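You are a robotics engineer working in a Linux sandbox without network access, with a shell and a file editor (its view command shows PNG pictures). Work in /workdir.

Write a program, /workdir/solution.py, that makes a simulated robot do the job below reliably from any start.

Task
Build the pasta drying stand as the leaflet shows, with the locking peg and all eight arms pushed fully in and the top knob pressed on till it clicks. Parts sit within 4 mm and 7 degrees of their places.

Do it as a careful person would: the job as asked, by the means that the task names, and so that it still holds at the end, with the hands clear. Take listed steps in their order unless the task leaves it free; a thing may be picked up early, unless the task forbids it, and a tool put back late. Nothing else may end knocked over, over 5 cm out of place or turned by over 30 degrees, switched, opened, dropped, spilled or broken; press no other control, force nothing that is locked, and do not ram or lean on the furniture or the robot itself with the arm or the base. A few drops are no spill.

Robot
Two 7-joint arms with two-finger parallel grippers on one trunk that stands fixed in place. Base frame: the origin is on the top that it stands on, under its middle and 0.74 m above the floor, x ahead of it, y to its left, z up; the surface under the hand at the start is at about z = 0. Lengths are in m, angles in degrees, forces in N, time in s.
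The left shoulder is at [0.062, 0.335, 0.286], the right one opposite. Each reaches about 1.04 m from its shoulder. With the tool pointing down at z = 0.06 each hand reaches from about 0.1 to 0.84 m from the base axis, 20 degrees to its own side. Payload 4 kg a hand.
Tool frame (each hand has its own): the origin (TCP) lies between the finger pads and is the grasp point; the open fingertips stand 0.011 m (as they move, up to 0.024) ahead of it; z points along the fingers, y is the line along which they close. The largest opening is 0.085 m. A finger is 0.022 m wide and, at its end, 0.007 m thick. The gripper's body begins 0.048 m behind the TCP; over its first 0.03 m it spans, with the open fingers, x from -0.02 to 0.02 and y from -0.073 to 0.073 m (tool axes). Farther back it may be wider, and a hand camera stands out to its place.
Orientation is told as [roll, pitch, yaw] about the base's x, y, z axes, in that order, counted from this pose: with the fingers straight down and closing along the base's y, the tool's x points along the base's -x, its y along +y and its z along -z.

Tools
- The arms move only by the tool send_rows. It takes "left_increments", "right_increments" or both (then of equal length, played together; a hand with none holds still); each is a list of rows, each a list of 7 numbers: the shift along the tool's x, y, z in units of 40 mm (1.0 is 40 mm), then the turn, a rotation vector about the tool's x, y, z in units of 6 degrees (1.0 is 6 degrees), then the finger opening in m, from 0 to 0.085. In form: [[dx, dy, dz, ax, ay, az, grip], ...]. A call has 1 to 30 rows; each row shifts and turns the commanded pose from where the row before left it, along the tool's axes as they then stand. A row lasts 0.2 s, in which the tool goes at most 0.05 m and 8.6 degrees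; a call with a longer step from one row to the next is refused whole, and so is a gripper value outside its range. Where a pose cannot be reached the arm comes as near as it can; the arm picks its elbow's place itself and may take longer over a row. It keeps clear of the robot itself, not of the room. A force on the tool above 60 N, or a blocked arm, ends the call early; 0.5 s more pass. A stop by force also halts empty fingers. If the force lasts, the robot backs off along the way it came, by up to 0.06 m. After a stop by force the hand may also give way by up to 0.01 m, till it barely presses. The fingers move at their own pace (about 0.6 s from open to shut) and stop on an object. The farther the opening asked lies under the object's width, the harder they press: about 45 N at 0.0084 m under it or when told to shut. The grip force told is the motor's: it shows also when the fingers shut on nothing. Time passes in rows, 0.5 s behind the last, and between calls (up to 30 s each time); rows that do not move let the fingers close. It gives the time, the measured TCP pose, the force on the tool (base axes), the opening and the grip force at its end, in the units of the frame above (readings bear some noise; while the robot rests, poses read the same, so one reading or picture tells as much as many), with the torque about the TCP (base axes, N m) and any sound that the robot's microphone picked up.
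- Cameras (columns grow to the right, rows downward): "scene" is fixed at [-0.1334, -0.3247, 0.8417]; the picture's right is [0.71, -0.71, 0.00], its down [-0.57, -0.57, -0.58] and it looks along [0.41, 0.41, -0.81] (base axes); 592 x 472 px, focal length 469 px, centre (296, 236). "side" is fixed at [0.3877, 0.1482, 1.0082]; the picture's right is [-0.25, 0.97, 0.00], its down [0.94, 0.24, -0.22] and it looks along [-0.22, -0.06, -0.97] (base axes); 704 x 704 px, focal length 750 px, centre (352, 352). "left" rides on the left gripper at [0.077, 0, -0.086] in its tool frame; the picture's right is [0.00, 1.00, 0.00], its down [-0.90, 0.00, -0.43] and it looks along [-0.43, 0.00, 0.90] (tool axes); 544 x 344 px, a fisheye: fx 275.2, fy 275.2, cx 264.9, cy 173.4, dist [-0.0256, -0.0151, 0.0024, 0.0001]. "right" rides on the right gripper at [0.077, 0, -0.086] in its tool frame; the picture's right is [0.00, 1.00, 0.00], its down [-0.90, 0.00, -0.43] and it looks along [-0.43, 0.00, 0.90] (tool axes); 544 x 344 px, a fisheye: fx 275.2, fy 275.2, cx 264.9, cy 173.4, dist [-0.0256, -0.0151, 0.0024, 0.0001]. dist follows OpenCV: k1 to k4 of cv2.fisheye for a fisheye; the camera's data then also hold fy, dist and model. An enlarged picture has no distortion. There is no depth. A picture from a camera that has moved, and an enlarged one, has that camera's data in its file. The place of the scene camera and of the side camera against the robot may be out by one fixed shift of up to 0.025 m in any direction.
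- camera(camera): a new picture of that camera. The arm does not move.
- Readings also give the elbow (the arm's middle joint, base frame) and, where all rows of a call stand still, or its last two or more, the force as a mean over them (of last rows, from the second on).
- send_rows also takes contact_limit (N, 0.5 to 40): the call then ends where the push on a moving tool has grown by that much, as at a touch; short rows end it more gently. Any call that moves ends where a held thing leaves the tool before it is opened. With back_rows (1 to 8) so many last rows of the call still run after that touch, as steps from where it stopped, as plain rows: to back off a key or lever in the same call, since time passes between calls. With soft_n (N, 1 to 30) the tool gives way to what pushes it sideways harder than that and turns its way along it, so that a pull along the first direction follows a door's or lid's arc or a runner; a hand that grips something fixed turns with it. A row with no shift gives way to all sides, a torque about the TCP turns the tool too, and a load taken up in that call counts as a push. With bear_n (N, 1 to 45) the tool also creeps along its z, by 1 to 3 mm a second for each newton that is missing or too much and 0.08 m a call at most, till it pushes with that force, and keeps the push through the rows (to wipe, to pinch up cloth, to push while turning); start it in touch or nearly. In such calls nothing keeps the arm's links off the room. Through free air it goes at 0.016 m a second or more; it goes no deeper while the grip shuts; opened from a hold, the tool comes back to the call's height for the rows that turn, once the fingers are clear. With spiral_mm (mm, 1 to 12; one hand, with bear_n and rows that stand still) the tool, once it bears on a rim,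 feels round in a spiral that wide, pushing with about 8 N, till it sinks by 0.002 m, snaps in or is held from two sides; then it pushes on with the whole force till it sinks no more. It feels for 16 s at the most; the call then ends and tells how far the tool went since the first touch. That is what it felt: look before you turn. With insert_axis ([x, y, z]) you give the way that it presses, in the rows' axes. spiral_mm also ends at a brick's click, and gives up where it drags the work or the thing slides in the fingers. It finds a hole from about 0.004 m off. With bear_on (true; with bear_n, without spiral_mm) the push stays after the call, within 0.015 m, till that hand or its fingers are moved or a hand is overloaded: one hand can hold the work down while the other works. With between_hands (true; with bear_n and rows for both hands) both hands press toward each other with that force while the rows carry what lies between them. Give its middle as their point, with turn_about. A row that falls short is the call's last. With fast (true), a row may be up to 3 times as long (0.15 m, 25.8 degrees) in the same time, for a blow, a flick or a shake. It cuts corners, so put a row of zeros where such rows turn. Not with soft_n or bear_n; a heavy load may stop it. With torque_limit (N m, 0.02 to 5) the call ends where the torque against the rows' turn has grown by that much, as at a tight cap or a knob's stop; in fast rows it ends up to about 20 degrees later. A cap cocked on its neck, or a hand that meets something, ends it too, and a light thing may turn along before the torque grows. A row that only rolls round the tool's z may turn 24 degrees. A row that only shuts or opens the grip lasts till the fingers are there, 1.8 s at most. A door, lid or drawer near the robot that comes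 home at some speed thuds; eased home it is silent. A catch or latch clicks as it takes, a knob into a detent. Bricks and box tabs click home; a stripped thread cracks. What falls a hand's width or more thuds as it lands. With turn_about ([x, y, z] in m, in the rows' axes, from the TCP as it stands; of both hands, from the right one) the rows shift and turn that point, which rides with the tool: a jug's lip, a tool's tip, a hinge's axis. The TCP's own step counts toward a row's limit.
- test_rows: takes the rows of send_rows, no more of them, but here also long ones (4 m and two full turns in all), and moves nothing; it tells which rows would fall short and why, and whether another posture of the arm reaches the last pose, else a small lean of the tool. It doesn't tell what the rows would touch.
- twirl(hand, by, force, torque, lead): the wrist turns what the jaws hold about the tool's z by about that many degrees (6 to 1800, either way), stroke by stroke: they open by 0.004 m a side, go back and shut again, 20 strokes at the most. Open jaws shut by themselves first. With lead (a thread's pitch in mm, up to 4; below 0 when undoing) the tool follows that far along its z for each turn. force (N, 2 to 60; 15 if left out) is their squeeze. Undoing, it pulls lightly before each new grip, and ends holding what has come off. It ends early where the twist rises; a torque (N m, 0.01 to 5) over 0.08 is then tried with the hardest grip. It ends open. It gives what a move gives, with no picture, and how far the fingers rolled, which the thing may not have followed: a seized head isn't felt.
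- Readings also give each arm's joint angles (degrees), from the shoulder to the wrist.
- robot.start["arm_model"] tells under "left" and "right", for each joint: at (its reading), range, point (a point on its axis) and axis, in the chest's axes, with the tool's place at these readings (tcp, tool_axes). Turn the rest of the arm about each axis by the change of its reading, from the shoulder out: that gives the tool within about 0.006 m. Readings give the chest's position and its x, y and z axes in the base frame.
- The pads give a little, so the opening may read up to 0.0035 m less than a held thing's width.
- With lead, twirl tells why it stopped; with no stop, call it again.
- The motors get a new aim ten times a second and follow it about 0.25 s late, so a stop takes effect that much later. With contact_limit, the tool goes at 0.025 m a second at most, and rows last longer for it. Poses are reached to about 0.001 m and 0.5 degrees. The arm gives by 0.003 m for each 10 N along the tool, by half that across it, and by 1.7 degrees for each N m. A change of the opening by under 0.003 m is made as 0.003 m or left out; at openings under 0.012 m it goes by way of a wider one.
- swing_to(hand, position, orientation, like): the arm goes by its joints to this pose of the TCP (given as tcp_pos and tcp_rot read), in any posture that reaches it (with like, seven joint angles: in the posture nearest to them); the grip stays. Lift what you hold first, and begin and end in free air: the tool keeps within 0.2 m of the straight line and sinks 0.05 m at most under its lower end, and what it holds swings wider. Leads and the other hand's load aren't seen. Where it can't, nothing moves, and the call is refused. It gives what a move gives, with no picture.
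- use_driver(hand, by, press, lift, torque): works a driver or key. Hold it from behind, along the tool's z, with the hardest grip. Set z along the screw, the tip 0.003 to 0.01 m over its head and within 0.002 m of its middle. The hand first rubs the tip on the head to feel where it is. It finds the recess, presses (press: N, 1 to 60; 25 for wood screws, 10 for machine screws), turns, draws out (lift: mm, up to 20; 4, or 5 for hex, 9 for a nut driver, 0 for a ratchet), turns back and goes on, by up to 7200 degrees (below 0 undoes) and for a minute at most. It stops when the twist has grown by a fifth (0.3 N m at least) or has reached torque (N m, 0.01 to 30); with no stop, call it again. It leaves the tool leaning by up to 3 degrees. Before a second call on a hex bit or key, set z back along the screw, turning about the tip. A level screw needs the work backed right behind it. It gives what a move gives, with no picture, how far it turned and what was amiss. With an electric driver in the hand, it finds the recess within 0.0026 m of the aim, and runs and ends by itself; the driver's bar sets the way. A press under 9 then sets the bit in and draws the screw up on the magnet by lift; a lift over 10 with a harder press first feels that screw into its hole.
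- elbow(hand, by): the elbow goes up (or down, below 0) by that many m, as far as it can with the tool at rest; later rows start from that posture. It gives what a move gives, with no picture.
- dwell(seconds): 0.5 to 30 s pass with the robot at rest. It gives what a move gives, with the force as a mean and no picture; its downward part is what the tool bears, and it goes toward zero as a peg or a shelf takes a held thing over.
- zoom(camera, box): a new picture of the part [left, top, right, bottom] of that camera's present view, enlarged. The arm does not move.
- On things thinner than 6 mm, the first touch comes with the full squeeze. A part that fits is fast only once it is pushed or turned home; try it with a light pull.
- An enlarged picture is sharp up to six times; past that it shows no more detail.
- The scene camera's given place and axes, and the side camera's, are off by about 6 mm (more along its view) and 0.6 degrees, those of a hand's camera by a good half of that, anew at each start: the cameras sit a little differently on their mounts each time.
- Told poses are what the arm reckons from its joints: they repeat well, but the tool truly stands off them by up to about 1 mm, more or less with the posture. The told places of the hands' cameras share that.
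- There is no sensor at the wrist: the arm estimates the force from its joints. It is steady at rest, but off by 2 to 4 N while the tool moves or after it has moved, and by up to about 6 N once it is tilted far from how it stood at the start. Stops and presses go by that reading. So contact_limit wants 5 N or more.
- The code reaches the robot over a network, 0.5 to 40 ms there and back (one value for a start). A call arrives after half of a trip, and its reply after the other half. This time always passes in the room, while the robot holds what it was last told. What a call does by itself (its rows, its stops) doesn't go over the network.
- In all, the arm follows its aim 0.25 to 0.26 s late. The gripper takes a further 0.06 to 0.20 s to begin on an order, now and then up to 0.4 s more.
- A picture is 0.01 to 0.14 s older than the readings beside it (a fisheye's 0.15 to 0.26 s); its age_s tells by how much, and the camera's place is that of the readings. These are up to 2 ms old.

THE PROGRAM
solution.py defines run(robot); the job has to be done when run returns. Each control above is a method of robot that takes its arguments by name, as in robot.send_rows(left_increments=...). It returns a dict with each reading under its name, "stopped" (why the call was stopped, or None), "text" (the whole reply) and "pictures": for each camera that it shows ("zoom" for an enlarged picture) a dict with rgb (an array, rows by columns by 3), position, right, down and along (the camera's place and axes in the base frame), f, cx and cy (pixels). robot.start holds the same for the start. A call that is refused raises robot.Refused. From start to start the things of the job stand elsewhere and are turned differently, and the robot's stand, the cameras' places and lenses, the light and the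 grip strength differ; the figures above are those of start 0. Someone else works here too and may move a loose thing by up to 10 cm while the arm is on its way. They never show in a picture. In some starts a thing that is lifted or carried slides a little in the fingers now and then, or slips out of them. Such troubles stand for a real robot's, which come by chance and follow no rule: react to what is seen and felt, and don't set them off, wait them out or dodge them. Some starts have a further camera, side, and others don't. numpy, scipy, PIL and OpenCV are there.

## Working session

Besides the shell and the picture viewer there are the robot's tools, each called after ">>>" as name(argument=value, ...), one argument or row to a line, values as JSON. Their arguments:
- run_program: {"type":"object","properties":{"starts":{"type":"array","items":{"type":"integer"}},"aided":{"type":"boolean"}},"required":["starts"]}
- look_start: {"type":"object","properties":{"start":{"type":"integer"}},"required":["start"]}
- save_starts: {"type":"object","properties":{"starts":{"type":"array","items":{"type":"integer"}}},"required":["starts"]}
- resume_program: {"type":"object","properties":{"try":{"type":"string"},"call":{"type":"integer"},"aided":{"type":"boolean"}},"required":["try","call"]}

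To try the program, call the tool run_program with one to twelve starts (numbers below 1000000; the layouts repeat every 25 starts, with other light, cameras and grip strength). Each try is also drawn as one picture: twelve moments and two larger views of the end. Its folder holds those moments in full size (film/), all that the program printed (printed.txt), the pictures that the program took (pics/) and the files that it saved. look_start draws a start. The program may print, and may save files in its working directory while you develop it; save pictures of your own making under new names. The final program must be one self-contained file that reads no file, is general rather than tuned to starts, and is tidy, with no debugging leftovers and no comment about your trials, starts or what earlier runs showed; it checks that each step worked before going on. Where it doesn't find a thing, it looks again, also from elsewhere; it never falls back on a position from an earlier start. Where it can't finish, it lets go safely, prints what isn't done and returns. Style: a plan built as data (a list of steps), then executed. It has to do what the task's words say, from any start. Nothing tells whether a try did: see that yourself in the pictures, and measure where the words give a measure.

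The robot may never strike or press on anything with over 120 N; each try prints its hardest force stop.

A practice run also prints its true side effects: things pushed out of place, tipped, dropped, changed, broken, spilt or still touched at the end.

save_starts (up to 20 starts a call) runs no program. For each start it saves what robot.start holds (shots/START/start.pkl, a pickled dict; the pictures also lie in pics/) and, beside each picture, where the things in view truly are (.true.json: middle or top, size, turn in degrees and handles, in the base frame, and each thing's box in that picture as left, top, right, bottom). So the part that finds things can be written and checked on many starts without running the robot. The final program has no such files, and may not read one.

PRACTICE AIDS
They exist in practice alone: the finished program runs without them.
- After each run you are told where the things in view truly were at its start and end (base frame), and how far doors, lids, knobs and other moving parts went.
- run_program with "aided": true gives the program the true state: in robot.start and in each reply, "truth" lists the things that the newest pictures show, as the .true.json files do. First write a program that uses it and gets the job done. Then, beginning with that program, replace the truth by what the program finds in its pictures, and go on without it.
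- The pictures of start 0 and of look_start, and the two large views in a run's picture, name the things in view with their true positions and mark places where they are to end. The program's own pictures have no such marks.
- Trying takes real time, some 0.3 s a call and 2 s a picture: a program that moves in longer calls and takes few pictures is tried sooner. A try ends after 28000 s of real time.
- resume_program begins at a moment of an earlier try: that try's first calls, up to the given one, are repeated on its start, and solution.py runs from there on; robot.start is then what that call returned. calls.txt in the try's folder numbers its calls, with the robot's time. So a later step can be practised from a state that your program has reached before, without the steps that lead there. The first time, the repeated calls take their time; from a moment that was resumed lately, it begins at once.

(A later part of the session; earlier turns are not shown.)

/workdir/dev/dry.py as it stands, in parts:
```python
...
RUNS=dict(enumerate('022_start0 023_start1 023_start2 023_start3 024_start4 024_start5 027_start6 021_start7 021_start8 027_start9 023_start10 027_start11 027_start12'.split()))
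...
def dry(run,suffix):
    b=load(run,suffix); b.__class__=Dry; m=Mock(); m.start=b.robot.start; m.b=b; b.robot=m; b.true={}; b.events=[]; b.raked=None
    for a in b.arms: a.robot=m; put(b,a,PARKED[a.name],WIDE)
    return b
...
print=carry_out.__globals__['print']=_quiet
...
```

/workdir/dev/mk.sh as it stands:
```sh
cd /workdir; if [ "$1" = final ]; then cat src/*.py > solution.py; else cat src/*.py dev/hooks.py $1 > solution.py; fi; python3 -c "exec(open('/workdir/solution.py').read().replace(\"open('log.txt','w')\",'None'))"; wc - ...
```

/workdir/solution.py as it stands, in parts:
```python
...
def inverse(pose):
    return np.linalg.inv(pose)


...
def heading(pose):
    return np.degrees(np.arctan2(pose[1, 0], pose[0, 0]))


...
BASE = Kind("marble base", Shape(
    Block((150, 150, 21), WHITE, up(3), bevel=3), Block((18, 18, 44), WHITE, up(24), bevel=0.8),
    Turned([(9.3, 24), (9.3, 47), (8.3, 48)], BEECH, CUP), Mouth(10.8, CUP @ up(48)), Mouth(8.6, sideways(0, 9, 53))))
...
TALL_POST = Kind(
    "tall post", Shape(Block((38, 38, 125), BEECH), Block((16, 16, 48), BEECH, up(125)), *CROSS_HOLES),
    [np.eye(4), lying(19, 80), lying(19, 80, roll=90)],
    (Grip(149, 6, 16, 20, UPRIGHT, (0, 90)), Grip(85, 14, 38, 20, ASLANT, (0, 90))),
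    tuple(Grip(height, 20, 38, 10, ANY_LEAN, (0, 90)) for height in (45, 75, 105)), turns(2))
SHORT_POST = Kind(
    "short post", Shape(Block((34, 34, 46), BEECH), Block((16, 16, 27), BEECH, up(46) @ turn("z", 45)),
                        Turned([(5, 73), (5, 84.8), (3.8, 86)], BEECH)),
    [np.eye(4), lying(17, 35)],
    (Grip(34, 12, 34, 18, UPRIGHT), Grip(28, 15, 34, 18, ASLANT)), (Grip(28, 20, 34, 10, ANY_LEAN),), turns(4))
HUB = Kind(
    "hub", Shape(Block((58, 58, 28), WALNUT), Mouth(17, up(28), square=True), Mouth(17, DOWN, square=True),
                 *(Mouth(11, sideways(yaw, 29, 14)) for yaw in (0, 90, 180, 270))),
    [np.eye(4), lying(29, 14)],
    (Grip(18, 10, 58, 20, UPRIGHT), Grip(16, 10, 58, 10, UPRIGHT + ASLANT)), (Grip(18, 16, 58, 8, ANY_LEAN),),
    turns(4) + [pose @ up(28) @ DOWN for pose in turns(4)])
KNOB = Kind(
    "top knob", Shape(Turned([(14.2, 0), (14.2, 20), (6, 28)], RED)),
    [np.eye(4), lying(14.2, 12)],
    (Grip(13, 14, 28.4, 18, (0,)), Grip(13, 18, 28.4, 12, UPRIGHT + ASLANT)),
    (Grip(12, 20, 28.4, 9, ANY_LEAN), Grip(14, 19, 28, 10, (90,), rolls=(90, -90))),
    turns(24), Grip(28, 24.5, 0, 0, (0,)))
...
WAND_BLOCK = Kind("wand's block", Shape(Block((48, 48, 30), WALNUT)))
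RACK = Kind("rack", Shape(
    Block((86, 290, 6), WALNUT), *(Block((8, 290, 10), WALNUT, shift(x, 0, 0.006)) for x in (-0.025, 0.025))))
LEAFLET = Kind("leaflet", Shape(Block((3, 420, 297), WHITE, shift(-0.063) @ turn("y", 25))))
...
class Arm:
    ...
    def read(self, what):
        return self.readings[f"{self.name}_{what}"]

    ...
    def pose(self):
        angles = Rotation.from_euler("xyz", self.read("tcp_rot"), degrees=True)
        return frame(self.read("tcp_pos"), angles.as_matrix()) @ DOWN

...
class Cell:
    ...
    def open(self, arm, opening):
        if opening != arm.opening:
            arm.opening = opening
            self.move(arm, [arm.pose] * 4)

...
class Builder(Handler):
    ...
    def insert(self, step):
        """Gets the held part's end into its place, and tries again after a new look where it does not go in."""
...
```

View /workdir/runs/037_start16/pics/000_side.png

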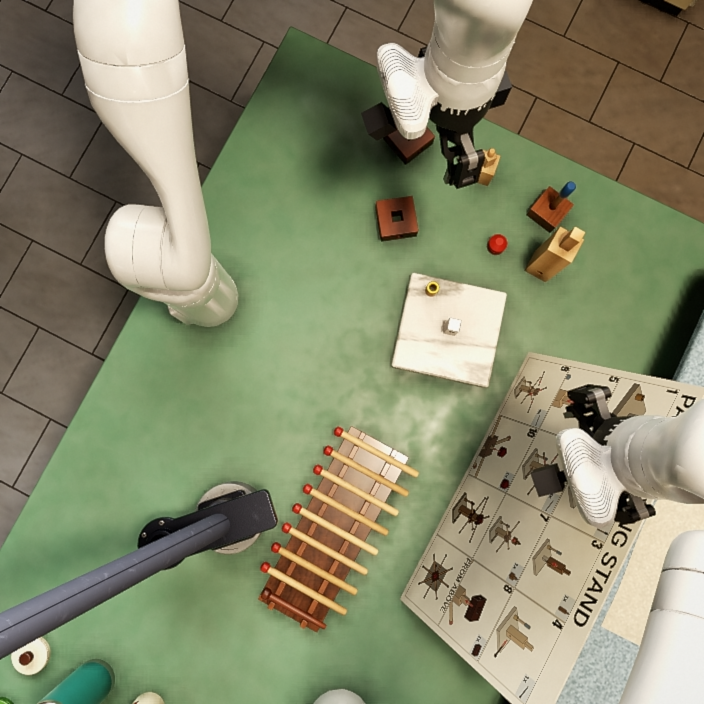

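View /workdir/runs/037_start16/pics/000_scene.png

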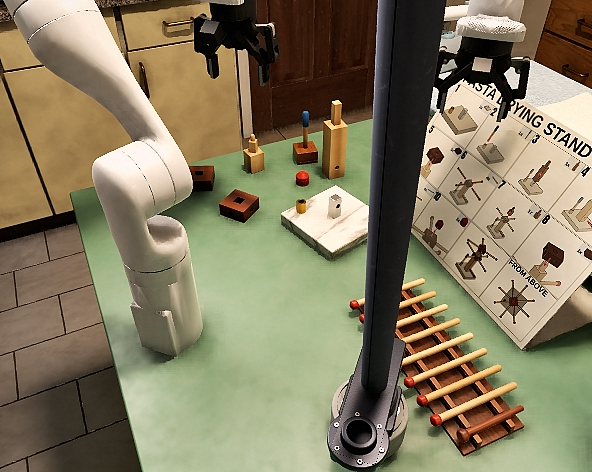

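```bash
cd /workdir && ls shots runs && cat dev/dry.py && cat dev/st.py && cat dev/hooks.py && cat dev/full.py
```

```text
runs:
002_start0
003_start0
004_start0
005_start1
006_start1
007_start1
008_start1
009_start1
010_start1
011_start1
012_start1
013_start1
014_start0
015_start2
015_start26
015_start3
015_start30
015_start31
015_start34
015_start4
015_start7
016_start2
016_start4
017_start7
017_start8
018_start7
019_start7
020_start7
020_start8
021_start7
021_start8
022_start0
022_start1
022_start10
022_start2
023_start1
023_start10
023_start2
023_start3
024_start4
024_start5
025_start6
025_start9
026_start6
026_start9
027_start11
027_start12
027_start6
027_start9
028_start5
029_start5
030_start9
031_start11
031_start12
032_start25
032_start28
033_start28
033_start29
034_start27
034_start28
035_start27
036_start27
036_start28
037_start13
037_start14
037_start15
037_start16

shots:
0
1
10
11
12
2
3
4
5
6
7
8
9
# geometry-only simulation of the whole job, with perfect sight
from st import *
import builtins, copy
RUNS=dict(enumerate('022_start0 023_start1 023_start2 023_start3 024_start4 024_start5 027_start6 021_start7 021_start8 027_start9 023_start10 027_start11 027_start12'.split()))
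RUNS[28]='033_start28'
class Mock:
    class Refused(Exception): pass
    def __init__(s): s.width=0; s.calls=0; s.rows=0; s.least=(1,''); s.b=None
    def _set(s,arm,pose,opening):
        b=s.b; old=arm.posture; q=arm.chain.solve(pose); n=arm.name
        if q is None: q=old
        else: q[6]=old[6]+wrap(q[6]-old[6])
        return {n+'_tcp_pos':pose[:3,3].copy(),n+'_tcp_rot':Rotation.from_matrix((pose@DOWN)[:3,:3]).as_euler('xyz',degrees=True),n+'_joint angles':q,n+'_opening':opening,'stopped':None,'heard':'click'}
    def send_rows(s,left_increments=None,right_increments=None,**o):
        arm=s.b.arms[left_increments is None]; rows=left_increments or right_increments; p=arm.pose; s.calls+=1; s.rows+=len(rows)
        for k,r in enumerate(rows):
            if k%8==7: s.b.readings.update(s._set(arm,p,arm.read('opening')))
            assert np.linalg.norm(r[:3])*.04<=.05 and np.linalg.norm(r[3:6])*6<=8.6,r
            p=p@from_twist(np.r_[np.array(r[:3])*.04,np.radians(np.array(r[3:6])*6)])
        return s._set(arm,p,max(rows[-1][6],s.width if (s.b.holds(arm) or s.b.taking) else 0))
    def swing_to(s,hand,position,orientation,like):
        arm=s.b.arms[HANDS.index(hand)]; s.calls+=1
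        r=s._set(arm,frame(position,Rotation.from_euler('xyz',orientation,degrees=True).as_matrix())@DOWN,arm.opening); r[hand+'_joint angles']=np.array(like); return r
class Dry(Builder):
    taking=False
    def wide(s,arm): return None
    def zoom(s,*a): return []
    def survey(s,shots): return None
    def whereabouts(s,thing,survey): return [s.true.pop(thing,thing.pose)]
    def refine(s,thing,*a,**k): return thing not in s.true
    def find_cross_hole(s,*a): return True
    def sight(s,arm,step): return True
    def take(s,thing,grasp,tool):
        s.taking=True; s.robot.width=grasp.grip.width*MM
        s.events.append('take:%s'%grasp.arm.name[0])
        try: return Builder.take(s,thing,grasp,tool)
        finally: s.taking=False
    def set_down(s,pose): s.events.append('down'); return Builder.set_down(s,pose)
    def look_over(s,step,arm=None): return 0.0
    def push(s,arm,goal):
        a=arm.pose; Builder.push(s,arm,goal); t=s.raked
        if t is not None and abs((goal-a)[2,3])<1e-4:
            d=(goal-a)[:3,3]
            for f in np.arange(0,1.001,.02):
                pose=s.true.get(t,t.pose)
                if jaws(0.0).at(frame(d*f)@a).gap(t.kind.shape.boxes.at(pose))<0: s.true[t]=frame(d*.02)@pose
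    def rake(s,thing,*a):
        s.raked=thing; s.events.append('rake')
        try: return Builder.rake(s,thing,*a)
        finally: s.raked=None
def dry(run,suffix):
    b=load(run,suffix); b.__class__=Dry; m=Mock(); m.start=b.robot.start; m.b=b; b.robot=m; b.true={}; b.events=[]; b.raked=None
    for a in b.arms: a.robot=m; put(b,a,PARKED[a.name],WIDE)
    return b
MSG=[]
def _quiet(*a,**k):
    if k.pop('real',0): builtins.print(*a,**k,flush=True)
    else: MSG.append(' '.join(map(str,a)))
print=carry_out.__globals__['print']=_quiet
def teleport(b,step):
    loose=[t for t in b.things if t.kind is step.kind and not t.step]
    t=([t for t in loose if t.meant is step] or sorted([t for t in loose if not t.meant],key=lambda t:np.linalg.norm(t.middle-b.seat(step)[:3,3])))[0]
    b.note_fitted(step,t,0)
def displace(b,thing,g,far=.1):
    others=b.with_furniture(b.boxes(thing))
    for _ in range(200):
        d=turn('z',g.uniform(0,360))[:3,0]*g.uniform(.03,far); p=frame(thing.middle+d)@turn('z',g.uniform(-30,30))@frame(-thing.middle)@thing.pose
        if thing.kind.shape.boxes.at(up(1)@p).gap(others)>.01 and carry(p,thing.kind.shape.middle)[0]>0.02 and abs(p[1,3])<.55: return p
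def top(b,extra=(),text='',size=520):
    im=np.full((size,size,3),255,np.uint8); k=size/1.2
    px=lambda p:np.c_[(0.6-p[:,1])*k,(0.75-p[:,0])*k].astype(np.int32)
    for bx,col in [(b.with_furniture(Boxes()),(150,150,150)),(b.boxes(),(0,0,0)),*extra]:
        for c in bx.corners(): cv2.polylines(im,[cv2.convexHull(px(c))],True,col,1,cv2.LINE_AA)
    cv2.putText(im,text,(4,16),0,.5,(0,0,200),1); return im[int(.1*k):int(.85*k)] if not text else im
def case(L,name,k,prep=False):
    b=dry(RUNS[L],'keep_top_knob_within_reach'); step=STEPS[name]
    for task in PLAN:
        if task[0].startswith('keep'): carry_out(b,*task)
    for a in b.arms: put(b,a,PARKED[a.name],WIDE)
    for s in itertools.takewhile(lambda s:s is not step,STEPS.values()): teleport(b,s)
    loose=[t for t in b.things if t.kind is step.kind and not t.step]; t=([t for t in loose if t.meant is step] or loose)[0]
    if k: t.pose=displace(b,t,np.random.default_rng([L,k,len(name)]))
    b.events.clear(); return b,t,step
def jittered(L,k):
    b=dry(RUNS[L],'keep_top_knob_within_reach')
    if not k: return b
    g=np.random.default_rng([L,k,77]); T=b.things
    groups=[([T[0]],.025,20),([t for t in T if t.kind in(RACK,PEG,ARM)],.025,12),([t for t in T if t.kind in(WAND_BLOCK,WAND)],.035,45)]+[([t],.035,45) for t in T if t.kind in(TALL_POST,KNOB,SHORT_POST,HUB)]
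    for grp,d,a in groups:
        others=b.with_furniture(b.boxes(*grp)); mine=sum((t.boxes for t in grp),Boxes()); need=min(.03,mine.gap(others)-.001)
        for _ in range(100):
            c=grp[0].pose[:3,3]*(1,1,0); m=frame(c+(*g.uniform(-d,d,2),0))@turn('z',g.uniform(-a,a))@frame(-c)
            if grp[0] is T[0]:
                lf=next(t for t in T if t.kind is LEAFLET); ring=sum((s.kind.shape.boxes.at(m@b.seat(s)) for s in STEPS.values()),Boxes())
                if ring.gap(lf.boxes)<.02: continue
            if mine.at(m).gap(others)>need:
                for t in grp: t.pose=m@t.pose
                break
    return b
from base import *
class _F:
    Refused=Exception
def load(run,suffix):
    d=pickle.load(open(sorted(glob.glob(f'/workdir/runs/{run}/state_*_{suffix}.pkl'))[0],'rb'))
    st=d['start']; st['pictures']={k:dict(p,rgb=np.zeros(p['rgb'],np.uint8)) for k,p in st['pictures'].items()}; r=_F(); r.start=st
    b=Builder(r); b.readings.update(d['readings']); b.unexplored=Boxes()
    for a,m,o in zip(b.arms,d['mounts'],d['openings']): a.mount,a.opening=m,o
    b.things=[Thing(KINDS[n],p,l,STEPS.get(m),STEPS.get(s)) for n,p,l,m,s in d['things']]
    b.fixtures+=BEHIND_LEAFLET.at(shift(next(t for t in b.things if t.kind is LEAFLET).pose[0,3]))
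    b.stand={'base':b.things[0],**{n:t for n in STEPS for t in b.things if t.step is STEPS[n]}}
    return b
def put(b,arm,pose,opening=None):
    q=arm.chain.solve(pose); n=arm.name
    b.readings[n+'_tcp_pos']=pose[:3,3]; b.readings[n+'_tcp_rot']=Rotation.from_matrix((pose@DOWN)[:3,:3]).as_euler('xyz',degrees=True); b.readings[n+'_joint angles']=q
    if opening is not None: arm.opening=opening; b.readings[n+'_opening']=opening
def why(arm,pose,hand,obst):
    q=arm.chain.solve(pose)
    if q is None: return 'noIK'
    hand,wrist,links=hand.at(pose),WRIST.at(pose),arm.links(q)
    return 'q%s marg %.0f hand %.1f wrist %.1f links %.1f self %.1f'%(q.round(),arm.chain.margin(q),hand.gap(obst)*1e3,wrist.gap(obst)*1e3,links.gap(obst)*1e3,(hand+wrist).gap(arm.column+links[:1])*1e3)


# ================= development hooks
import pickle,time as _time,traceback
np.set_printoptions(precision=2,suppress=True,linewidth=200)
_KN={'marble base':'marble base','tall post':'tall post','short post':'short post','square hub':'hub','top knob':'top knob','noodle wand':'noodle wand','drying arm':'drying arm','locking peg':'locking peg'}
_T0=_time.time(); _LOG=open('log.txt','w'); _S=dict(n=0,truth=[],t=0,cell=None,m=0)
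def log(*a): print('[%d %.0fs]'%(_S['n'],_S['t']),*a,file=_LOG,flush=True)
class _Robot:
    def __init__(s,r): s._r=r; s.start=r.start; s.Refused=r.Refused; s._rec=open('replies.pkl','wb'); pickle.dump(s._slim(r.start),s._rec)
    def _slim(s,d):
        d=dict(d); d['pictures']={k:dict(p,rgb=cv2.imencode('.png',p['rgb'])[1]) for k,p in (d.get('pictures') or {}).items()}; return d
    def __getattr__(s,name):
        def call(**kw):
            _S['n']+=1
            if _time.time()-_T0>_S.get('limit',3000): log('TIME LIMIT'); print('DEV TIME LIMIT'); raise SystemExit
            try: r=getattr(s._r,name)(**kw)
            except s.Refused as e: log('REFUSED',name,e); pickle.dump((name,kw,str(e)),s._rec); raise
            pickle.dump((name,kw,s._slim(r)),s._rec); s._rec.flush()
            _S['t']=r.get('time_s',_S['t'])
            if r.get('truth'): _S['truth']=r['truth']
            nk={k:r[k] for k in set(r)-_S.setdefault('keys',set(r)|{'stopped','truth'}) if 'allow a turn' not in k and 'mean force' not in k and not k.startswith('stopped')}
            if name=='send_rows' and nk: log('NEW KEYS',nk)
            extra=[x for x in r['text'].split('\n') if x.strip() and not x.startswith(('left_','right_','chest','time_s','left joints','right joints'))] if name not in('zoom','camera') else []
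            h='left' if 'left_increments' in kw or kw.get('hand')=='left' else 'right'
            if extra or name=='swing_to' or 'contact_limit' in kw or 'bear_n' in kw: log('   ',name,h,{k:v for k,v in kw.items() if k in('contact_limit','bear_n')},r.get(h+'_tcp_pos'),'F',r.get(h+'_wrist_force'),'op',r.get(h+'_opening'),' '.join(extra)[:260])
            return r
        return call
_measure=measure
def measure(views,shape,pose,prior,cover=Boxes()):
    out=_measure(views,shape,pose,prior,cover); d=to_twist(inverse(pose)@out[0]); c=carry(out[0],shape.middle)
    name=next((k.name for k in globals().values() if isinstance(k,Kind) and k.shape is shape),'group%d'%len(shape.solids))
    tr=[t for t in _S['truth'] if _KN.get(t['name'])==name]; e=''
    if tr: t=min(tr,key=lambda t:np.linalg.norm(c-t['centre'])); e='err %s tilt %s'%(((c-t['centre'])*1e3).round(1),t['tilt'])
    log('  measure',name,len(views),'sup %.2f'%out[2],'d',(d[:3]*1e3).round(1),np.degrees(d[3:]).round(1),'sd',(np.sqrt(np.diag(out[1])[:3])*1e3).round(1),e)
    return out
def _trace(cls,name,show=lambda s,a,r:''):
    f=getattr(cls,name,None)
    if f is None: return
    def g(s,*a,**k):
        t=_time.process_time(); _S['cell']=s
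        r=f(s,*a,**k)
        log(name,show(s,a,r),'cpu %.1f'%(_time.process_time()-t)); return r
    setattr(cls,name,g)
_trace(Scout,'calibrate',lambda s,a,r:(a[0],(lambda m:(m[:3]*1e3,np.degrees(m[3:])))(to_twist(inverse(s.arms[HANDS.index(a[0])].lens.pose)@s.arms[HANDS.index(a[0])].mount)),s.stand['base'].pose[:3,3]*1e3,round(heading(s.stand['base'].pose),1)))
_trace(Scout,'find',lambda s,a,r:(a[0][-1][0].name,r,s.things[-1].middle*1e3 if r else '',round(heading(s.things[-1].pose)) if r else ''))
_T=Trouble.__init__
def _tinit(s,*a): Exception.__init__(s,*a); log('TROUBLE',*a)
Trouble.__init__=_tinit
Slip.__init__=_tinit
_print=print
def print(*a,**k):
    if not k: a=[str(x)[:90] if str(x).startswith('not done') else x for x in a]
    _print(*a,**k)
_trace(Scout,'find_cross_hole',lambda s,a,r:(r,round(heading(a[1].pose))))
_trace(Builder,'plan',lambda s,a,r:(a[0].name,(r[0].middle*1e3).round(),r[1].grasp and (r[1].grasp.arm.name,'grip',(a[0].kind.grips+a[0].kind.spares).index(r[1].grasp.grip),'tilt %.0f'%tilt(r[1].tool),'cost %.1f'%r[1].cost),None if r[2] is None else r[2][:3,3]))
_trace(Builder,'rake',lambda s,a,r:a[0].middle*1e3)
for _n in('set_down','relocate','press','find_stand'): _trace(Builder,_n,lambda s,a,r:(getattr(a[0],'name','') if a else '',r if isinstance(r,(bool,np.bool_)) else ''))
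def _true_out(s,step,thing):
    c=thing.middle; tr=[t for t in _S['truth'] if _KN.get(t['name'])==thing.kind.name]; host=s.stand[step.host]; th=[t for t in _S['truth'] if _KN.get(t['name'])==host.kind.name]
    if not tr or not th: return '?'
    t=min(tr,key=lambda t:np.linalg.norm(c-t['centre'])); h=min(th,key=lambda t:np.linalg.norm(host.middle-t['centre'])); seat=s.seat(step)
    return '%.1f'%((np.array(t['centre'])-h['centre']-(carry(seat,thing.kind.shape.middle)-host.middle))@seat[:3,2]*1e3)
_trace(Builder,'sunk',lambda s,a,r:('%.1f of %.1f'%(r*1e3,a[0].depth),'true out',_true_out(s,a[0],s.held.thing)))
_trace(Builder,'look_over',lambda s,a,r:(a[0].name,s.offset(a[0],s.stand[a[0].name])*1e3,'true out',_true_out(s,a[0],s.stand[a[0].name]),'yaw %.1f'%heading(inverse(s.stand['base'].pose)@s.stand[a[0].host if a[0].level else a[0].name].pose)))
_KINDS=[k for k in list(globals().values()) if isinstance(k,Kind)]
def _save(b,name):
    st=dict(b.robot.start); st['pictures']={k:dict(p,rgb=p['rgb'].shape) for k,p in st['pictures'].items() if k in HANDS}; st.pop('truth',0); st.pop('text',0)
    d=dict(start=st,n=_S['n'],task=name,mounts=[a.mount for a in b.arms],openings=[a.opening for a in b.arms],readings={k:v for k,v in b.readings.items() if k not in('pictures','truth')},
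      things=[(t.kind.name,t.pose,t.lost,t.meant and t.meant.name,t.step and t.step.name) for t in b.things])
    pickle.dump(d,open('state_%03d_%s.pkl'%(_S['n'],name.replace(' the ',' ').replace(' ','_')),'wb'))
def _load(robot,d):
    st=d['start']; st['pictures']={k:dict(p,rgb=np.zeros(p['rgb'],np.uint8)) for k,p in st['pictures'].items()}; robot.start=st
    b=Builder(robot); b.readings.update(d['readings']); b.unexplored=Boxes(); _S['n']=d['n']
    for a,m,o in zip(b.arms,d['mounts'],d['openings']): a.mount,a.opening=m,o
    b.things=[Thing(next(k for k in _KINDS if k.name==n),p,l,STEPS.get(m),STEPS.get(s)) for n,p,l,m,s in d['things']]
    b.fixtures+=BEHIND_LEAFLET.at(shift(next(t for t in b.things if t.kind is LEAFLET).pose[0,3]))
    b.stand={'base':b.things[0],**{n:t for n in STEPS for t in b.things if t.step is STEPS[n]}}
    return b
_carry_out=carry_out
def carry_out(b,task,*a):
    _S['cell']=b
    if task.startswith(('fit','check','keep the top')): _save(b,task)
    log('=====',task)
    if task.replace(' the ',' ')==_S.get('stop'): raise SystemExit
    return _carry_out(b,task,*a)
_run=run
def run(robot):
    t=_time.time(); r=_Robot(robot)
    if 'STATE' in globals():
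        d=pickle.loads(STATE); b=_load(r,d); globals()['Builder']=lambda robot:b
        del PLAN[:[p[0] for p in PLAN].index(_S.get('from',d.get('task')))]; _S.get('patch',lambda b:0)(b)
    try: _run(r)
    except SystemExit: pass
    except BaseException: log(traceback.format_exc()); print(traceback.format_exc()[-300:])
    print('calls',_S['n'],'real %.0f cpu %.0f'%(_time.time()-t,_time.process_time()))
# deliberate drops, to test the recovery
_follow=Arm.follow
def _dropping(arm,poses,**o):
    c=_S['cell']; D=_S.get('drops',{}); task=_S.get('task','')
    if c is None or not c.holds(arm) or task not in D or o: _S['mv']=0; return _follow(arm,poses,**o)
    _S['mv']=_S.get('mv',0)+1; k,f=D[task]
    if _S['mv']<k: return _follow(arm,poses,**o)
    del D[task]; i=int(f*(len(poses)-1))+1; _follow(arm,poses[:i]); log('DROP',task,(k,f),c.held.thing.kind.name,(carry(arm.pose@c.held.hold,c.held.thing.kind.shape.middle)*1e3).round())
    arm.opening=min(.085,c.held.grip.width*MM+.006); _follow(arm,(straight(arm.pose,poses[min(i+1,len(poses)-1)],.02)*1+[None]*0)[:3]); _follow(arm,[arm.pose]*2); arm.opening=0.0; _follow(arm,[arm.pose]*4)
    log('  TRUTH',[(t['centre'],t['yaw'],t['tilt'],t['foot_top_z']) for t in _S['truth'] if _KN.get(t['name'])==c.held.thing.kind.name and not any(np.linalg.norm(o.middle-t['centre'])<.005 for o in c.things if o is not c.held.thing)])
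Arm.follow=_dropping
_carry_out2=carry_out
def carry_out(b,task,*a):
    _S['task']=task
    if 'pdrop' in _S and 'drops' not in _S:
        g=np.random.default_rng(int(abs(b.things[0].pose[0,3])*1e6)) if b.things else None
        if g: _S['drops']={p[0]:(int(g.choice([1,2,2,2,3])),round(float(g.random()),2)) for p in PLAN if p[0].startswith('fit') and g.random()<_S['pdrop'](p[0])}; log('DROPS',_S['drops'])
    ok=_carry_out2(b,task,*a)
    if not ok and task.startswith('fit') and 'drops' in _S and any(w in task for w in(' arm','wand','knob','peg')) and not b.held:
        log('SKIPPED',task); print('DEV SKIP',task); b.things=[t for t in b.things if not t.lost]; PLAN[:]=[p for p in PLAN if p[0]!=task.replace('fit','check') or p[0]==task]; return True
    return ok
_trace(Scout,'whereabouts',lambda s,a,r:[(carry(p,a[0].kind.shape.middle)*1e3).round().tolist() for p in distinct(r,a[0].kind.shape)[:5]])
# full.py PART/OF JITTERS [layouts]: the whole job, dry
import sys; sys.path.insert(0,'/workdir/dev')
exec(open('/workdir/dev/dry.py').read())
carry_out.__globals__["ATTEMPTS"]=3
part,of=map(int,sys.argv[1].split('/')); layouts=[int(x) for x in sys.argv[3].split(',')] if len(sys.argv)>3 else list(range(13))
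for k,L in list(itertools.product(map(int,sys.argv[2].split(',')),layouts))[part::of]:
    b=jittered(L,k); t0=time.process_time(); out=[]; MSG.clear(); ok=True
    for task in PLAN:
        if ok and task[0].startswith(('calib','keep','fit','take')):
            if task[0].startswith('calib'): continue
            b.events.clear(); ok=carry_out(b,*task)
            if not ok or 'down' in b.events or 'rake' in b.events: out.append(task[0].replace(' the','').replace(' within reach','')+' '+' '.join(b.events))
    if not ok: cv2.imwrite('/tmp/F%d_%d.png'%(L,k),top(b,[],'L%d %d'%(L,k),800))
    print('OK  ' if ok else 'FAIL',L,k,out,sorted(set(MSG)) or '','calls',b.robot.calls,'rows',b.robot.rows,'%.0fs'%(time.process_time()-t0),real=1)
```

```bash
cd /workdir && cat src/e_view.py && cat runs/037_start16/calls.txt | tail -5
```

```text
# ---------------------------------------------------------------- pictures

TONES = np.array([(1, 0, 1 / 3), (-1, -1, 1 / 3), (0, 1, 1 / 3)], np.float32)

# A colour, the middle of its tones (see View.tones) in one kind of light, and their deviations.
SWATCHES = (
    (GREEN, -0.21, -0.39, 4.3, 0.05, 0.08, 0.45), (GREEN, -0.20, -0.31, 4.8, 0.05, 0.08, 0.25),
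    (GREEN, -0.11, -0.20, 5.2, 0.06, 0.07, 0.18),
    (WHITE, 0.04, -0.22, 4.7, 0.07, 0.11, 0.42), (WHITE, 0.03, -0.08, 5.4, 0.05, 0.08, 0.20),
    (BEECH, 0.33, -0.75, 3.9, 0.11, 0.12, 0.35), (BEECH, 0.29, -0.57, 4.6, 0.08, 0.10, 0.31),
    (BEECH, 0.16, -0.38, 5.2, 0.07, 0.09, 0.20),
    (WALNUT, 0.55, -0.30, 3.1, 0.20, 0.16, 0.25), (WALNUT, 0.62, -0.52, 4.0, 0.11, 0.14, 0.46),
    (WALNUT, 0.35, -0.27, 4.8, 0.12, 0.11, 0.32),
    (RED, 1.07, -0.38, 4.3, 0.19, 0.12, 0.47), (RED, 1.46, -0.56, 4.0, 0.15, 0.11, 0.30),
    (BLUE, -0.60, 0.30, 3.9, 0.14, 0.12, 0.44), (BLUE, -0.26, 0.16, 4.6, 0.08, 0.14, 0.51))


class View:
    """A picture with its camera's pose, and the boxes of the robot that stand in the way."""

    def __init__(self, picture, pose, cover):
        self.rgb, self.pose, self.cover = picture["rgb"], pose, cover
        self.focal = np.array([picture["f"], picture.get("fy") or picture["f"]])
        self.centre = np.array([picture["cx"], picture["cy"]])
        self.size = np.array(self.rgb.shape[1::-1])
        self.fisheye = picture["dist"] if picture.get("model") == "fisheye" else None

    @property
    def eye(self):
        return self.pose[:3, 3]

    def project(self, points, pose=None):
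        pose = self.pose if pose is None else pose
        local = (points - pose[:3, 3]) @ pose[:3, :3]
        if self.fisheye is None:
            return local[..., :2] / np.maximum(local[..., 2:], 1e-4) * self.focal + self.centre
        aside = np.hypot(local[..., :1], local[..., 1:2]) + 1e-9
        angle = np.arctan2(aside, local[..., 2:])
        bent = angle * np.polyval([*self.fisheye[::-1], 1], np.minimum(angle, 1.4) ** 2)
        return local[..., :2] * bent / aside * self.focal + self.centre

    def within(self, pixels, border=2):
        return ((pixels > border) & (pixels < self.size - border)).all(-1)

    def sees(self, points, cover=Boxes()):
        return self.within(self.project(points), 5) & ~(self.cover + cover).crossed(points, self.eye).any(0)

    def smooth(self):
        return cv2.GaussianBlur(self.rgb.astype(np.float32), (0, 0), 0.8) + 12

    def tones(self):
        """Per pixel, on a log scale: red over green, blue over green, and brightness."""
        return np.log(self.smooth) @ TONES

    def colours(self):
        """Per pixel, how likely each colour is, and a last layer that is zero where the robot is in the way."""
        odds = np.zeros((*self.tones.shape[:2], BLUE + 1), np.float32)
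        for colour, *blob in SWATCHES:
            distance = (((self.tones - blob[:3]) / blob[3:]) ** 2).sum(2)
            odds[..., colour] += (1 + distance / 8) ** -5.5 / np.prod(blob[3:])
        free = np.ones(odds.shape[:2], np.float32)
        for corners in self.cover.corners():
            points = ((corners[:, None] + corners) / 2).reshape(-1, 3)
            points = points[unit(points - self.eye) @ self.pose[:3, 2] > 0.25]
            if len(points) > 2:
                cv2.fillConvexPoly(free, cv2.convexHull(self.project(points).astype(np.int32)), 0)
        return np.dstack([odds / (odds.sum(2, keepdims=True) + 0.01), np.ones_like(free)]) * free[..., None]

    def tones_at(self, points):
        columns, rows = np.clip(self.project(points), 0, self.size - 1).astype(int).T
        return self.tones[rows, columns]

    def edges_across(self, pixels, normals, reach):
        """The strongest edges along each normal: how far off they lie (pixels) and how sure they are."""
        steps = np.arange(-reach - 2, reach + 3)
        profiles = 0
        for aside in (-3, -1, 1, 3):
            spots = pixels[:, None] + normals[:, None] * steps[:, None] + aside * normals[:, None, ::-1] * (1, -1)
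            profiles += cv2.remap(self.smooth, (spots - 0.5).astype(np.float32), None, cv2.INTER_LINEAR,
                                  borderMode=cv2.BORDER_REPLICATE) / 4
        slopes, contrasts = (np.linalg.norm((values[:, 2:] - values[:, :-2]) @ TONES * (1, 1, 0.6), axis=2) / 2
                             for values in (profiles, np.log(profiles)))
        before, here, after, contrast = slopes[:, :-2], slopes[:, 1:-1], slopes[:, 2:], contrasts[:, 1:-1]
        places = steps[2:-2] + (after - before) / (2 * np.maximum(2 * here - before - after, 1e-9))
        sureness = np.where((here >= before) & (here > after), contrast ** 2 / (contrast ** 2 + 0.035 ** 2), 0)
        best = np.argsort(-sureness, axis=1)[:, :4 + reach // 10]
        return np.take_along_axis(np.clip(places, -999, 999), best, 1), np.take_along_axis(sureness, best, 1)

    def shows_rim(self, mouth, pose):
        """Whether there is an edge all round where the mouth of a hole would be, give or take a millimetre."""
        points = carry(pose, mouth.points)
        pixels = self.project(points)
        normals = unit(self.project(carry(pose, mouth.points + 1e-4 * mouth.along)) - pixels)[:, ::-1] * (1, -1)
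        scale = self.focal[0] * MM / np.linalg.norm(points[0] - self.eye)
        places, sureness = self.edges_across(pixels, normals, int(2 * scale) + 2)
        shifts = scale * np.array(list(itertools.product(np.linspace(-1.2, 1.2, 9), repeat=2)))
        misses = (places - (shifts @ normals.T)[..., None]) / (0.3 * scale)
        return (sureness * np.exp(-0.5 * misses ** 2)).max(2).mean(1).max() > 0.42


# ---------------------------------------------------------------- finding a shape by its colours

class Survey:
    """Several views laid over each other on level planes above the table."""

    CELL, BORDER = 0.0025, 0.26

    def __init__(self, views, low, high):
        self.views, self.low, self.layers = views, np.array(low), {}
        xs, ys = (np.arange(a - self.BORDER, b + self.BORDER, self.CELL) for a, b in zip(low, high))
        self.grid = np.dstack(np.meshgrid(xs, ys, indexing="ij"))
        self.size = np.array(self.grid.shape[:2]) - 2 * round(self.BORDER / self.CELL)

    def layer(self, height):
        key = round(height / 0.003)
        if key not in self.layers:
            points = np.dstack([self.grid, np.full(self.grid.shape[:2], key * 0.003)])
            total = 0
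            for view in self.views:
                spots = (view.project(points) - 0.5).astype(np.float32)
                planes = cv2.split(view.colours)
                total += np.array([cv2.remap(plane, spots, None, cv2.INTER_LINEAR) for plane in planes])
            self.layers[key] = total[:-1] / (total[-1] + 0.4)
        return self.layers[key]

    def scores(self, shape, rest):
        """For each cell: the best colour contrast across the shape's flanks, and the yaw that gives it."""
        inside, outside, colours = shape.flanks(rest)
        best, yaws = np.zeros(self.size, np.float32), np.zeros(self.size)
        reach = np.linalg.norm(inside[:, :2], axis=1).max()
        for yaw in np.arange(0, 360, np.clip(np.degrees(0.004 / reach), 2.5, 15)):
            total = np.zeros(self.size, np.float32)
            for points, add in ((inside, np.add), (outside, np.subtract)):
                cells = np.round((carry(turn("z", yaw), points)[:, :2] + self.BORDER) / self.CELL).astype(int)
                for (i, j), height, colour in zip(cells, points[:, 2], colours):
                    add(total, self.layer(height)[colour, i:i + self.size[0], j:j + self.size[1]], out=total)
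            yaws[total > best] = yaw
            best = np.maximum(best, total)
        return best / len(inside), yaws

    def likeness(self, shape, pose, cover):
        """From 0 to 1: how well each of the shape's colours fills its outline in the views, and ends there."""
        inside, outside, colours = shape.flanks(pose)
        boxes, fills, spills = shape.boxes.at(pose), [], []
        for view in self.views:
            clear = view.sees(outside, cover) & ~boxes.crossed(2 * outside - view.eye, view.eye).any(0)
            others = np.array([shape.solids[k][0].colour for k in shape.owners])[:, None] != colours
            shown = view.sees(inside, cover) & ~(boxes.crossed(inside, view.eye) & others).any(0)
            for points, use, values in ((inside, shown, fills), (outside, clear, spills)):
                columns, rows = view.project(points[use]).astype(int).T
                values += zip(colours[use], view.colours[rows, columns, colours[use]])
        if not fills or not spills:
            return 0.0
        seen, shares = np.array(fills).T
        fill = [shares[seen == colour].sum() / ((seen == colour).sum() + 0.3 * (colours == colour).sum())
                for colour in set(colours)]
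        return np.prod(fill) ** (1 / len(fill)) * (1 - np.array(spills)[:, 1].mean()) ** 2

    def candidates(self, shape, rests, taken):
        """The likeliest poses, with their likeness, that do not overlap the boxes taken by other things."""
        found = []
        for rest in rests:
            scores, yaws = self.scores(shape, rest)
            peaks = np.argwhere((scores > 0.05) & (scores == cv2.dilate(scores, np.ones((7, 7)))))
            poses = (standing(*self.low + self.CELL * peak, yaws[tuple(peak)]) @ rest
                     for peak in peaks[np.argsort(-scores[tuple(peaks.T)])])
            free = (pose for pose in poses if not shape.clashes(pose, taken))
            found += [(self.likeness(shape, pose, taken), pose) for pose in itertools.islice(free, 25)]
        return sorted(found, key=lambda entry: -entry[0])


# ---------------------------------------------------------------- measuring a pose by edges

def adjoint(pose):
    """Turns a twist in the pose's frame into the same motion in the outer frame."""
    rotation = pose[:3, :3]
    return np.block([[rotation, np.cross(pose[:3, 3], rotation.T).T], [np.zeros((3, 3)), rotation]])


def spread(millimetres, degrees, pose=np.eye(4), about=None):
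    """A covariance of the pose's twist, from deviations along and round the axes of the frame `about`."""
    factor = np.diag(np.r_[np.ones(3) * millimetres * MM, np.radians(np.ones(3) * degrees)])
    if about is not None:
        factor = adjoint(inverse(pose) @ about) @ factor
    return factor @ factor.T


@dataclass
class Match:
    """A twist from the guessed pose, its covariance, the share of edges that agree, and how many were in view."""

    twist: np.ndarray
    covariance: np.ndarray
    support: float
    count: int


def match(view, shape, pose, prior, cover=Boxes()):
    """Fits the shape's edges to the picture, from many starts drawn round the guessed pose."""
    stiffness = np.linalg.inv(prior)
    twists = np.random.default_rng(0).normal(size=(60, 6)) @ np.linalg.cholesky(prior).T
    twist = twists[0] = np.zeros(6)
    for first in (True, False, False):
        now = pose @ from_twist(twist)
        points, along = shape.edges(carry(inverse(now), view.eye))
        seen = view.sees(carry(now, points), cover)
        if seen.sum() < 8:
            return Match(np.zeros(6), prior, 0.0, 0)
        points, along = points[seen], along[seen]
        pixels = view.project(carry(now, points))
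        rates = np.stack([view.project(carry(now, points + step)) - pixels for step in np.eye(3) * 1e-5], 1) / 1e-5
        normals = unit(np.einsum("ni,nij->nj", along, rates))[:, ::-1] * (1, -1)
        pulls = np.einsum("nij,nj->ni", rates, normals)
        jacobian = np.c_[pulls, np.cross(points, pulls)]
        fine = np.hypot(0.8, 0.15 * MM * np.linalg.norm(pulls, axis=1))
        coarse = np.sqrt(np.einsum("ni,ij,nj->n", jacobian, prior, jacobian)) if first else 3 * fine
        places, sureness = view.edges_across(pixels, normals, int(min(3 * coarse.max() + 4, 150)))
        places += (jacobian @ twist)[:, None]
        for share in np.geomspace(0.4, 0.02, 16):
            width = np.maximum(fine, share * coarse)
            misses = places - (twists @ jacobian.T)[..., None]
            weights = sureness * np.exp(-0.5 * (misses / width[:, None]) ** 2)
            agreement = weights.sum(2)
            targets = (weights * places).sum(2) / (agreement + 1e-9)
            trust = agreement / (agreement + 0.1) / width ** 2 * 0.25
            information = (jacobian.T * trust[:, None]) @ jacobian + stiffness
            twists = np.linalg.solve(information, ((trust * targets) @ jacobian)[..., None])[..., 0]
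        merit = 0.25 * np.log(agreement + 0.1).sum(1) - 0.5 * np.einsum("si,ij,sj->s", twists, stiffness, twists)
        best = merit.argmax()
        twist, twists = twists[best], twists[best][None]
    return Match(twist, np.linalg.inv(information[best]), np.minimum(agreement[best], 1).mean(), len(points))


def jitter(view, pose):
    """What the arm's own small errors add to a measured pose."""
    return spread(0.3, 0.06, pose, view.pose)


def measure(views, shape, pose, prior, cover=Boxes()):
    """The pose after all the views, its covariance, and the share of edges that agreed."""
    supports, counts = [], []
    for view in views:
        wider = prior + jitter(view, pose)
        found = match(view, shape, pose, wider, cover)
        gain = prior @ np.linalg.inv(wider)
        pose, prior = pose @ from_twist(gain @ found.twist), prior - gain @ (wider - found.covariance) @ gain.T
        supports.append(found.support)
        counts.append(found.count)
    return pose, prior, np.dot(supports, counts) / (sum(counts) + 5)


def hand_eye(shots, shape, pose, mount):
    """A camera's mount and the pose of a shape on the table, from views of it with the tool's pose at each.

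    Also gives the number of views that agree with the result.
    """
    for millimetres, degrees in ((6, 1.2), (4, 0.8), (1.5, 0.3)):
        prior, sightings = spread(millimetres, degrees), []
        for view, tool in shots:
            view.pose = tool @ mount
            found = match(view, shape, pose, prior)
            if found.support > 0.4:
                doubt = np.linalg.inv(np.linalg.inv(found.covariance) - 0.999 * np.linalg.inv(prior))
                sightings.append((np.c_[np.eye(6), -adjoint(inverse(pose) @ view.pose)],
                                  doubt @ np.linalg.solve(found.covariance, found.twist),
                                  np.linalg.inv(doubt + jitter(view, pose))))
        stiffness = np.linalg.inv(block_diag(spread((10, 10, 0.1), (0.03, 0.03, 3)), spread(5, 0.6)))
        change, weights = np.zeros(12), np.ones(len(sightings))
        for _ in range(10 * bool(sightings)):
            terms = [(weight * effect.T @ trust @ effect, weight * effect.T @ trust @ twist)
                     for weight, (effect, twist, trust) in zip(weights, sightings)]
            change = np.linalg.solve(sum(term[0] for term in terms) + stiffness, sum(term[1] for term in terms))
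            weights = np.array([1 / (1 + (twist - effect @ change) @ trust @ (twist - effect @ change) / 12)
                                for effect, twist, trust in sightings])
        pose, mount = levelled(pose @ from_twist(change[:6])), mount @ from_twist(change[6:])
    return mount, pose, (weights > 0.3).sum()
99 262.7 s camera
100 266.3 s send_rows
101 266.3 s camera
102 302.4 s send_rows
103 303.4 s send_rows
```

```bash
cd /workdir && sh dev/mk.sh && cat dev/base.py && cat > /tmp/lay.py <<'E'
import sys; sys.path.insert(0,'/workdir/dev')
exec(open('/workdir/dev/dry.py').read())
ims=[]
for L in range(13):
    b=dry(RUNS[L],'keep_top_knob_within_reach')
    f=lambda k:next(t for t in b.things if t.kind is k)
    lf=f(LEAFLET); I=inverse(lf.pose)
    s=lambda t:'(%4.0f %4.0f %4.0f)'%(*(I@t.pose)[:2,3]*1e3,heading(I@t.pose))
    print(L,'leaf %4.0f %4.0f %4.0f'%(*lf.pose[:2,3]*1e3,heading(lf.pose)),'base',s(f(BASE)),'rack',s(f(RACK)),'wand',s(f(WAND_BLOCK)),'tall',s(f(TALL_POST)),'knob',s(f(KNOB)),'short',s(f(SHORT_POST)),[s(t) for t in b.things if t.kind is HUB],real=1)
E
OMP_NUM_THREADS=1 python3 /tmp/lay.py; cp /tmp/final_v1.py solution.py
```

```text
2139 solution.py
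import sys,pickle,glob,time,os; sys.path.insert(0,'/workdir/dev')
for _f in sorted(glob.glob('/workdir/src/*.py')): exec(compile(open(_f).read(),_f,'exec'))
from m import sheet
np.set_printoptions(precision=2,suppress=True,linewidth=170)
KN={'marble base':BASE,'tall post':TALL_POST,'short post':SHORT_POST,'square hub':HUB,'top knob':KNOB,'noodle wand':WAND,'drying arm':ARM,'locking peg':PEG}
def true_pose(t):
    k=KN[t['name']]; x,y,z=t['centre']
    if k in(ARM,PEG): return standing(x,y,t['yaw'])@lying(20.5,70.5 if k is ARM else 52)
    return standing(x,y,t['yaw'],.006 if k is WAND else 0)
def survey(s):
    out,tr=pickle.load(open(glob.glob(f'/workdir/runs/015_start{s}/survey.pkl')[0],'rb')); V=[]
    for o in out:
        cov=Boxes(o['cover'],o['halves'])+Boxes(o['cover2'],o['halves2']); own=0 if o['hand']=='left' else len(o['cover'])
        cov=cov[[i for i in range(len(cov.halves)) if i not in range(own+7,own+12)]]
        v=View(o['pic'],o['tool']@o['mount'],cov); v.tag=o['tag']; v.hand=o['hand']; v.tool=o['tool']; v.mount=o['mount']; V.append(v)
    return V,[(KN[t['name']],true_pose(t)) for t in tr if t['name'] in KN]
STARTS=(2,3,4,7,26,30,31,34)
def draw(v,items,scale=1,col=(255,255,0)):
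    im=cv2.resize(v.rgb[:,:,::-1],None,fx=scale,fy=scale,interpolation=cv2.INTER_CUBIC)
    for sh,p in items:
        pts=carry(p,sh.edges(carry(inverse(p),v.eye))[0]); pts=pts[~v.cover.crossed(pts,v.eye).any(0)]
        for u in v.project(pts):
            if np.abs(u).max()<2000: cv2.circle(im,tuple(((u*scale-.5)*16).astype(int).tolist()),14,col,-1,cv2.LINE_AA,4)
    return im
from replay import record
KINDS={k.name:k for k in list(globals().values()) if isinstance(k,Kind)}
def thaw(r):
    vs=[View(dict(rgb=v['rgb'],f=v['f'][0],fy=v['f'][1],cx=v['c'][0],cy=v['c'][1],dist=v['fish'],model='fisheye' if v['fish'] is not None else None),v['pose'],Boxes(*v['cover'])) for v in r['views']]
    sh=KINDS[r['members'][0][0]].shape if len(r['members'])==1 and np.allclose(r['members'][0][1],np.eye(4)) else Shape(members=[(KINDS[n].shape,p) for n,p in r['members']])
    return vs,sh,Boxes(*r['cover'])
def picture(r,k=0,size=None):
    vs,sh,cov=thaw(r); v=vs[k]; im=np.ascontiguousarray(v.rgb[:,:,::-1])
    for p,col in((r['pose'],(255,0,255)),(r['out'],(255,255,0))):
        pts=carry(p,sh.edges(carry(inverse(p),v.eye))[0]); pts=pts[v.sees(pts,cov)]
        for u in v.project(pts): cv2.circle(im,tuple(((u-.5)*16).astype(int).tolist()),20 if col[1] else 12,col,-1,cv2.LINE_AA,4)
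    cv2.putText(im,'%d %s %.2f'%(r['n'],r['members'][-1][0],r['sup']),(4,16),0,.55,(0,255,255),1); return im
0 leaf  497   25    3 base (-184  193  -87) rack (-308 -116    3) wand ( -53  413  -12) tall ( -37  315  -91) knob (-129  332  -78) short (-217  337 -162) ['(-337  412  165)', '(-322  289  162)']
1 leaf  539 -172    5 base (-160  290  -91) rack (-284  -30   23) wand (-100  541  -11) tall ( -64  407  112) knob (-184  447  100) short (-165  530  -19) ['(-281  431   90)', '(-249  528  147)']
2 leaf  449  -60   -1 base (-192  134  -59) rack (-240 -231    3) wand (-234  435   67) tall (-110  299  108) knob (-211  303   31) short (-150  389   62) ['(-296  294   -3)', '(-396  189   12)']
3 leaf  499  -57   -0 base (-222  158  -81) rack (-294 -190    5) wand (-152  416  -84) tall ( -77  292 -112) knob (-209  311  120) short (-253  409  -34) ['(-309  304   68)', '(-396  220    4)']
4 leaf  480  -40   -3 base (-204  111  -67) rack (-215 -292  -26) wand (-101  356  -97) tall (-162  283  113) knob (-234  293   78) short (-221  389 -142) ['(-320  258    9)', '(-420  235   13)']
5 leaf  545 -112    2 base (-184  209  -81) rack (-237 -148   12) wand ( -90  425  -99) tall (-110  344  101) knob (-188  377 -152) short (-299  369  -31) ['(-375  347   -5)', '(-356  451 -160)']
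6 leaf  457 -151   -7 base (-238  294  -83) rack (-259    2   29) wand ( -60  388 -150) tall (-106  298  113) knob (-223  444   37) short (-148  420   70) ['(-347  409   10)', '(-269  563  179)']
7 leaf  537   17   -1 base (-205  107 -121) rack (-249 -285    2) wand ( -73  261   73) tall (-150  272 -104) knob (-239  305   76) short (-209  389  -95) ['(-307  308  174)', '(-378  184 -158)']
8 leaf  504 -107   -2 base (-198  188  -64) rack (-281 -167   15) wand ( -32  398 -170) tall (-126  353  113) knob (-222  332 -163) short (-178  444  -85) ['(-299  467  175)', '(-319  339  147)']
9 leaf  530    2    7 base (-244  120  -95) rack (-282 -271   20) wand ( -52  330   67) tall (-103  256  -93) knob (-117  201 -112) short (-116  367   61) ['(-313  258    1)', '(-247  392   18)']
10 leaf  502 -165   -1 base (-186  265  -82) rack (-289  -88   15) wand ( -39  375  -92) tall (  17  278 -105) knob (-168  413   16) short (-150  512 -148) ['(-277  521  172)', '(-367  303   16)']
11 leaf  549  -92   -3 base (-241  163  -90) rack (-179 -249   19) wand ( -70  357   73) tall ( -70  263  129) knob (-309  295 -147) short (-159  337  -72) ['(-386  400 -163)', '(-381  319 -178)']
12 leaf  485 -146   -8 base (-220  207  -80) rack (-227 -117   32) wand (-149  412   72) tall (-135  342  -96) knob (-233  365   38) short (-272  474   76) ['(-347  407  160)', '(-374  292 -179)']
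```

```bash
cd /workdir && python3 - <<'E'
import cv2,numpy as np,glob
ims=[cv2.imread(f) for f in sorted(glob.glob('runs/037_start16/pics/0[012]*_[lr]*.png'))[2:8]]
cv2.imwrite('/tmp/a.png',np.vstack([np.hstack(ims[i:i+3]) for i in (0,3)]))
fs=[f'shots/{k}/pics/000_scene.png' for k in range(13)]+[f'runs/037_start{k}/pics/000_scene.png' for k in (13,14,15)]
ims=[cv2.resize(cv2.imread(f),(394,314)) for f in fs]
cv2.imwrite('/tmp/b.png',np.vstack([np.hstack(ims[i:i+4]) for i in range(0,16,4)]))
E
```

```text
(no output)
```

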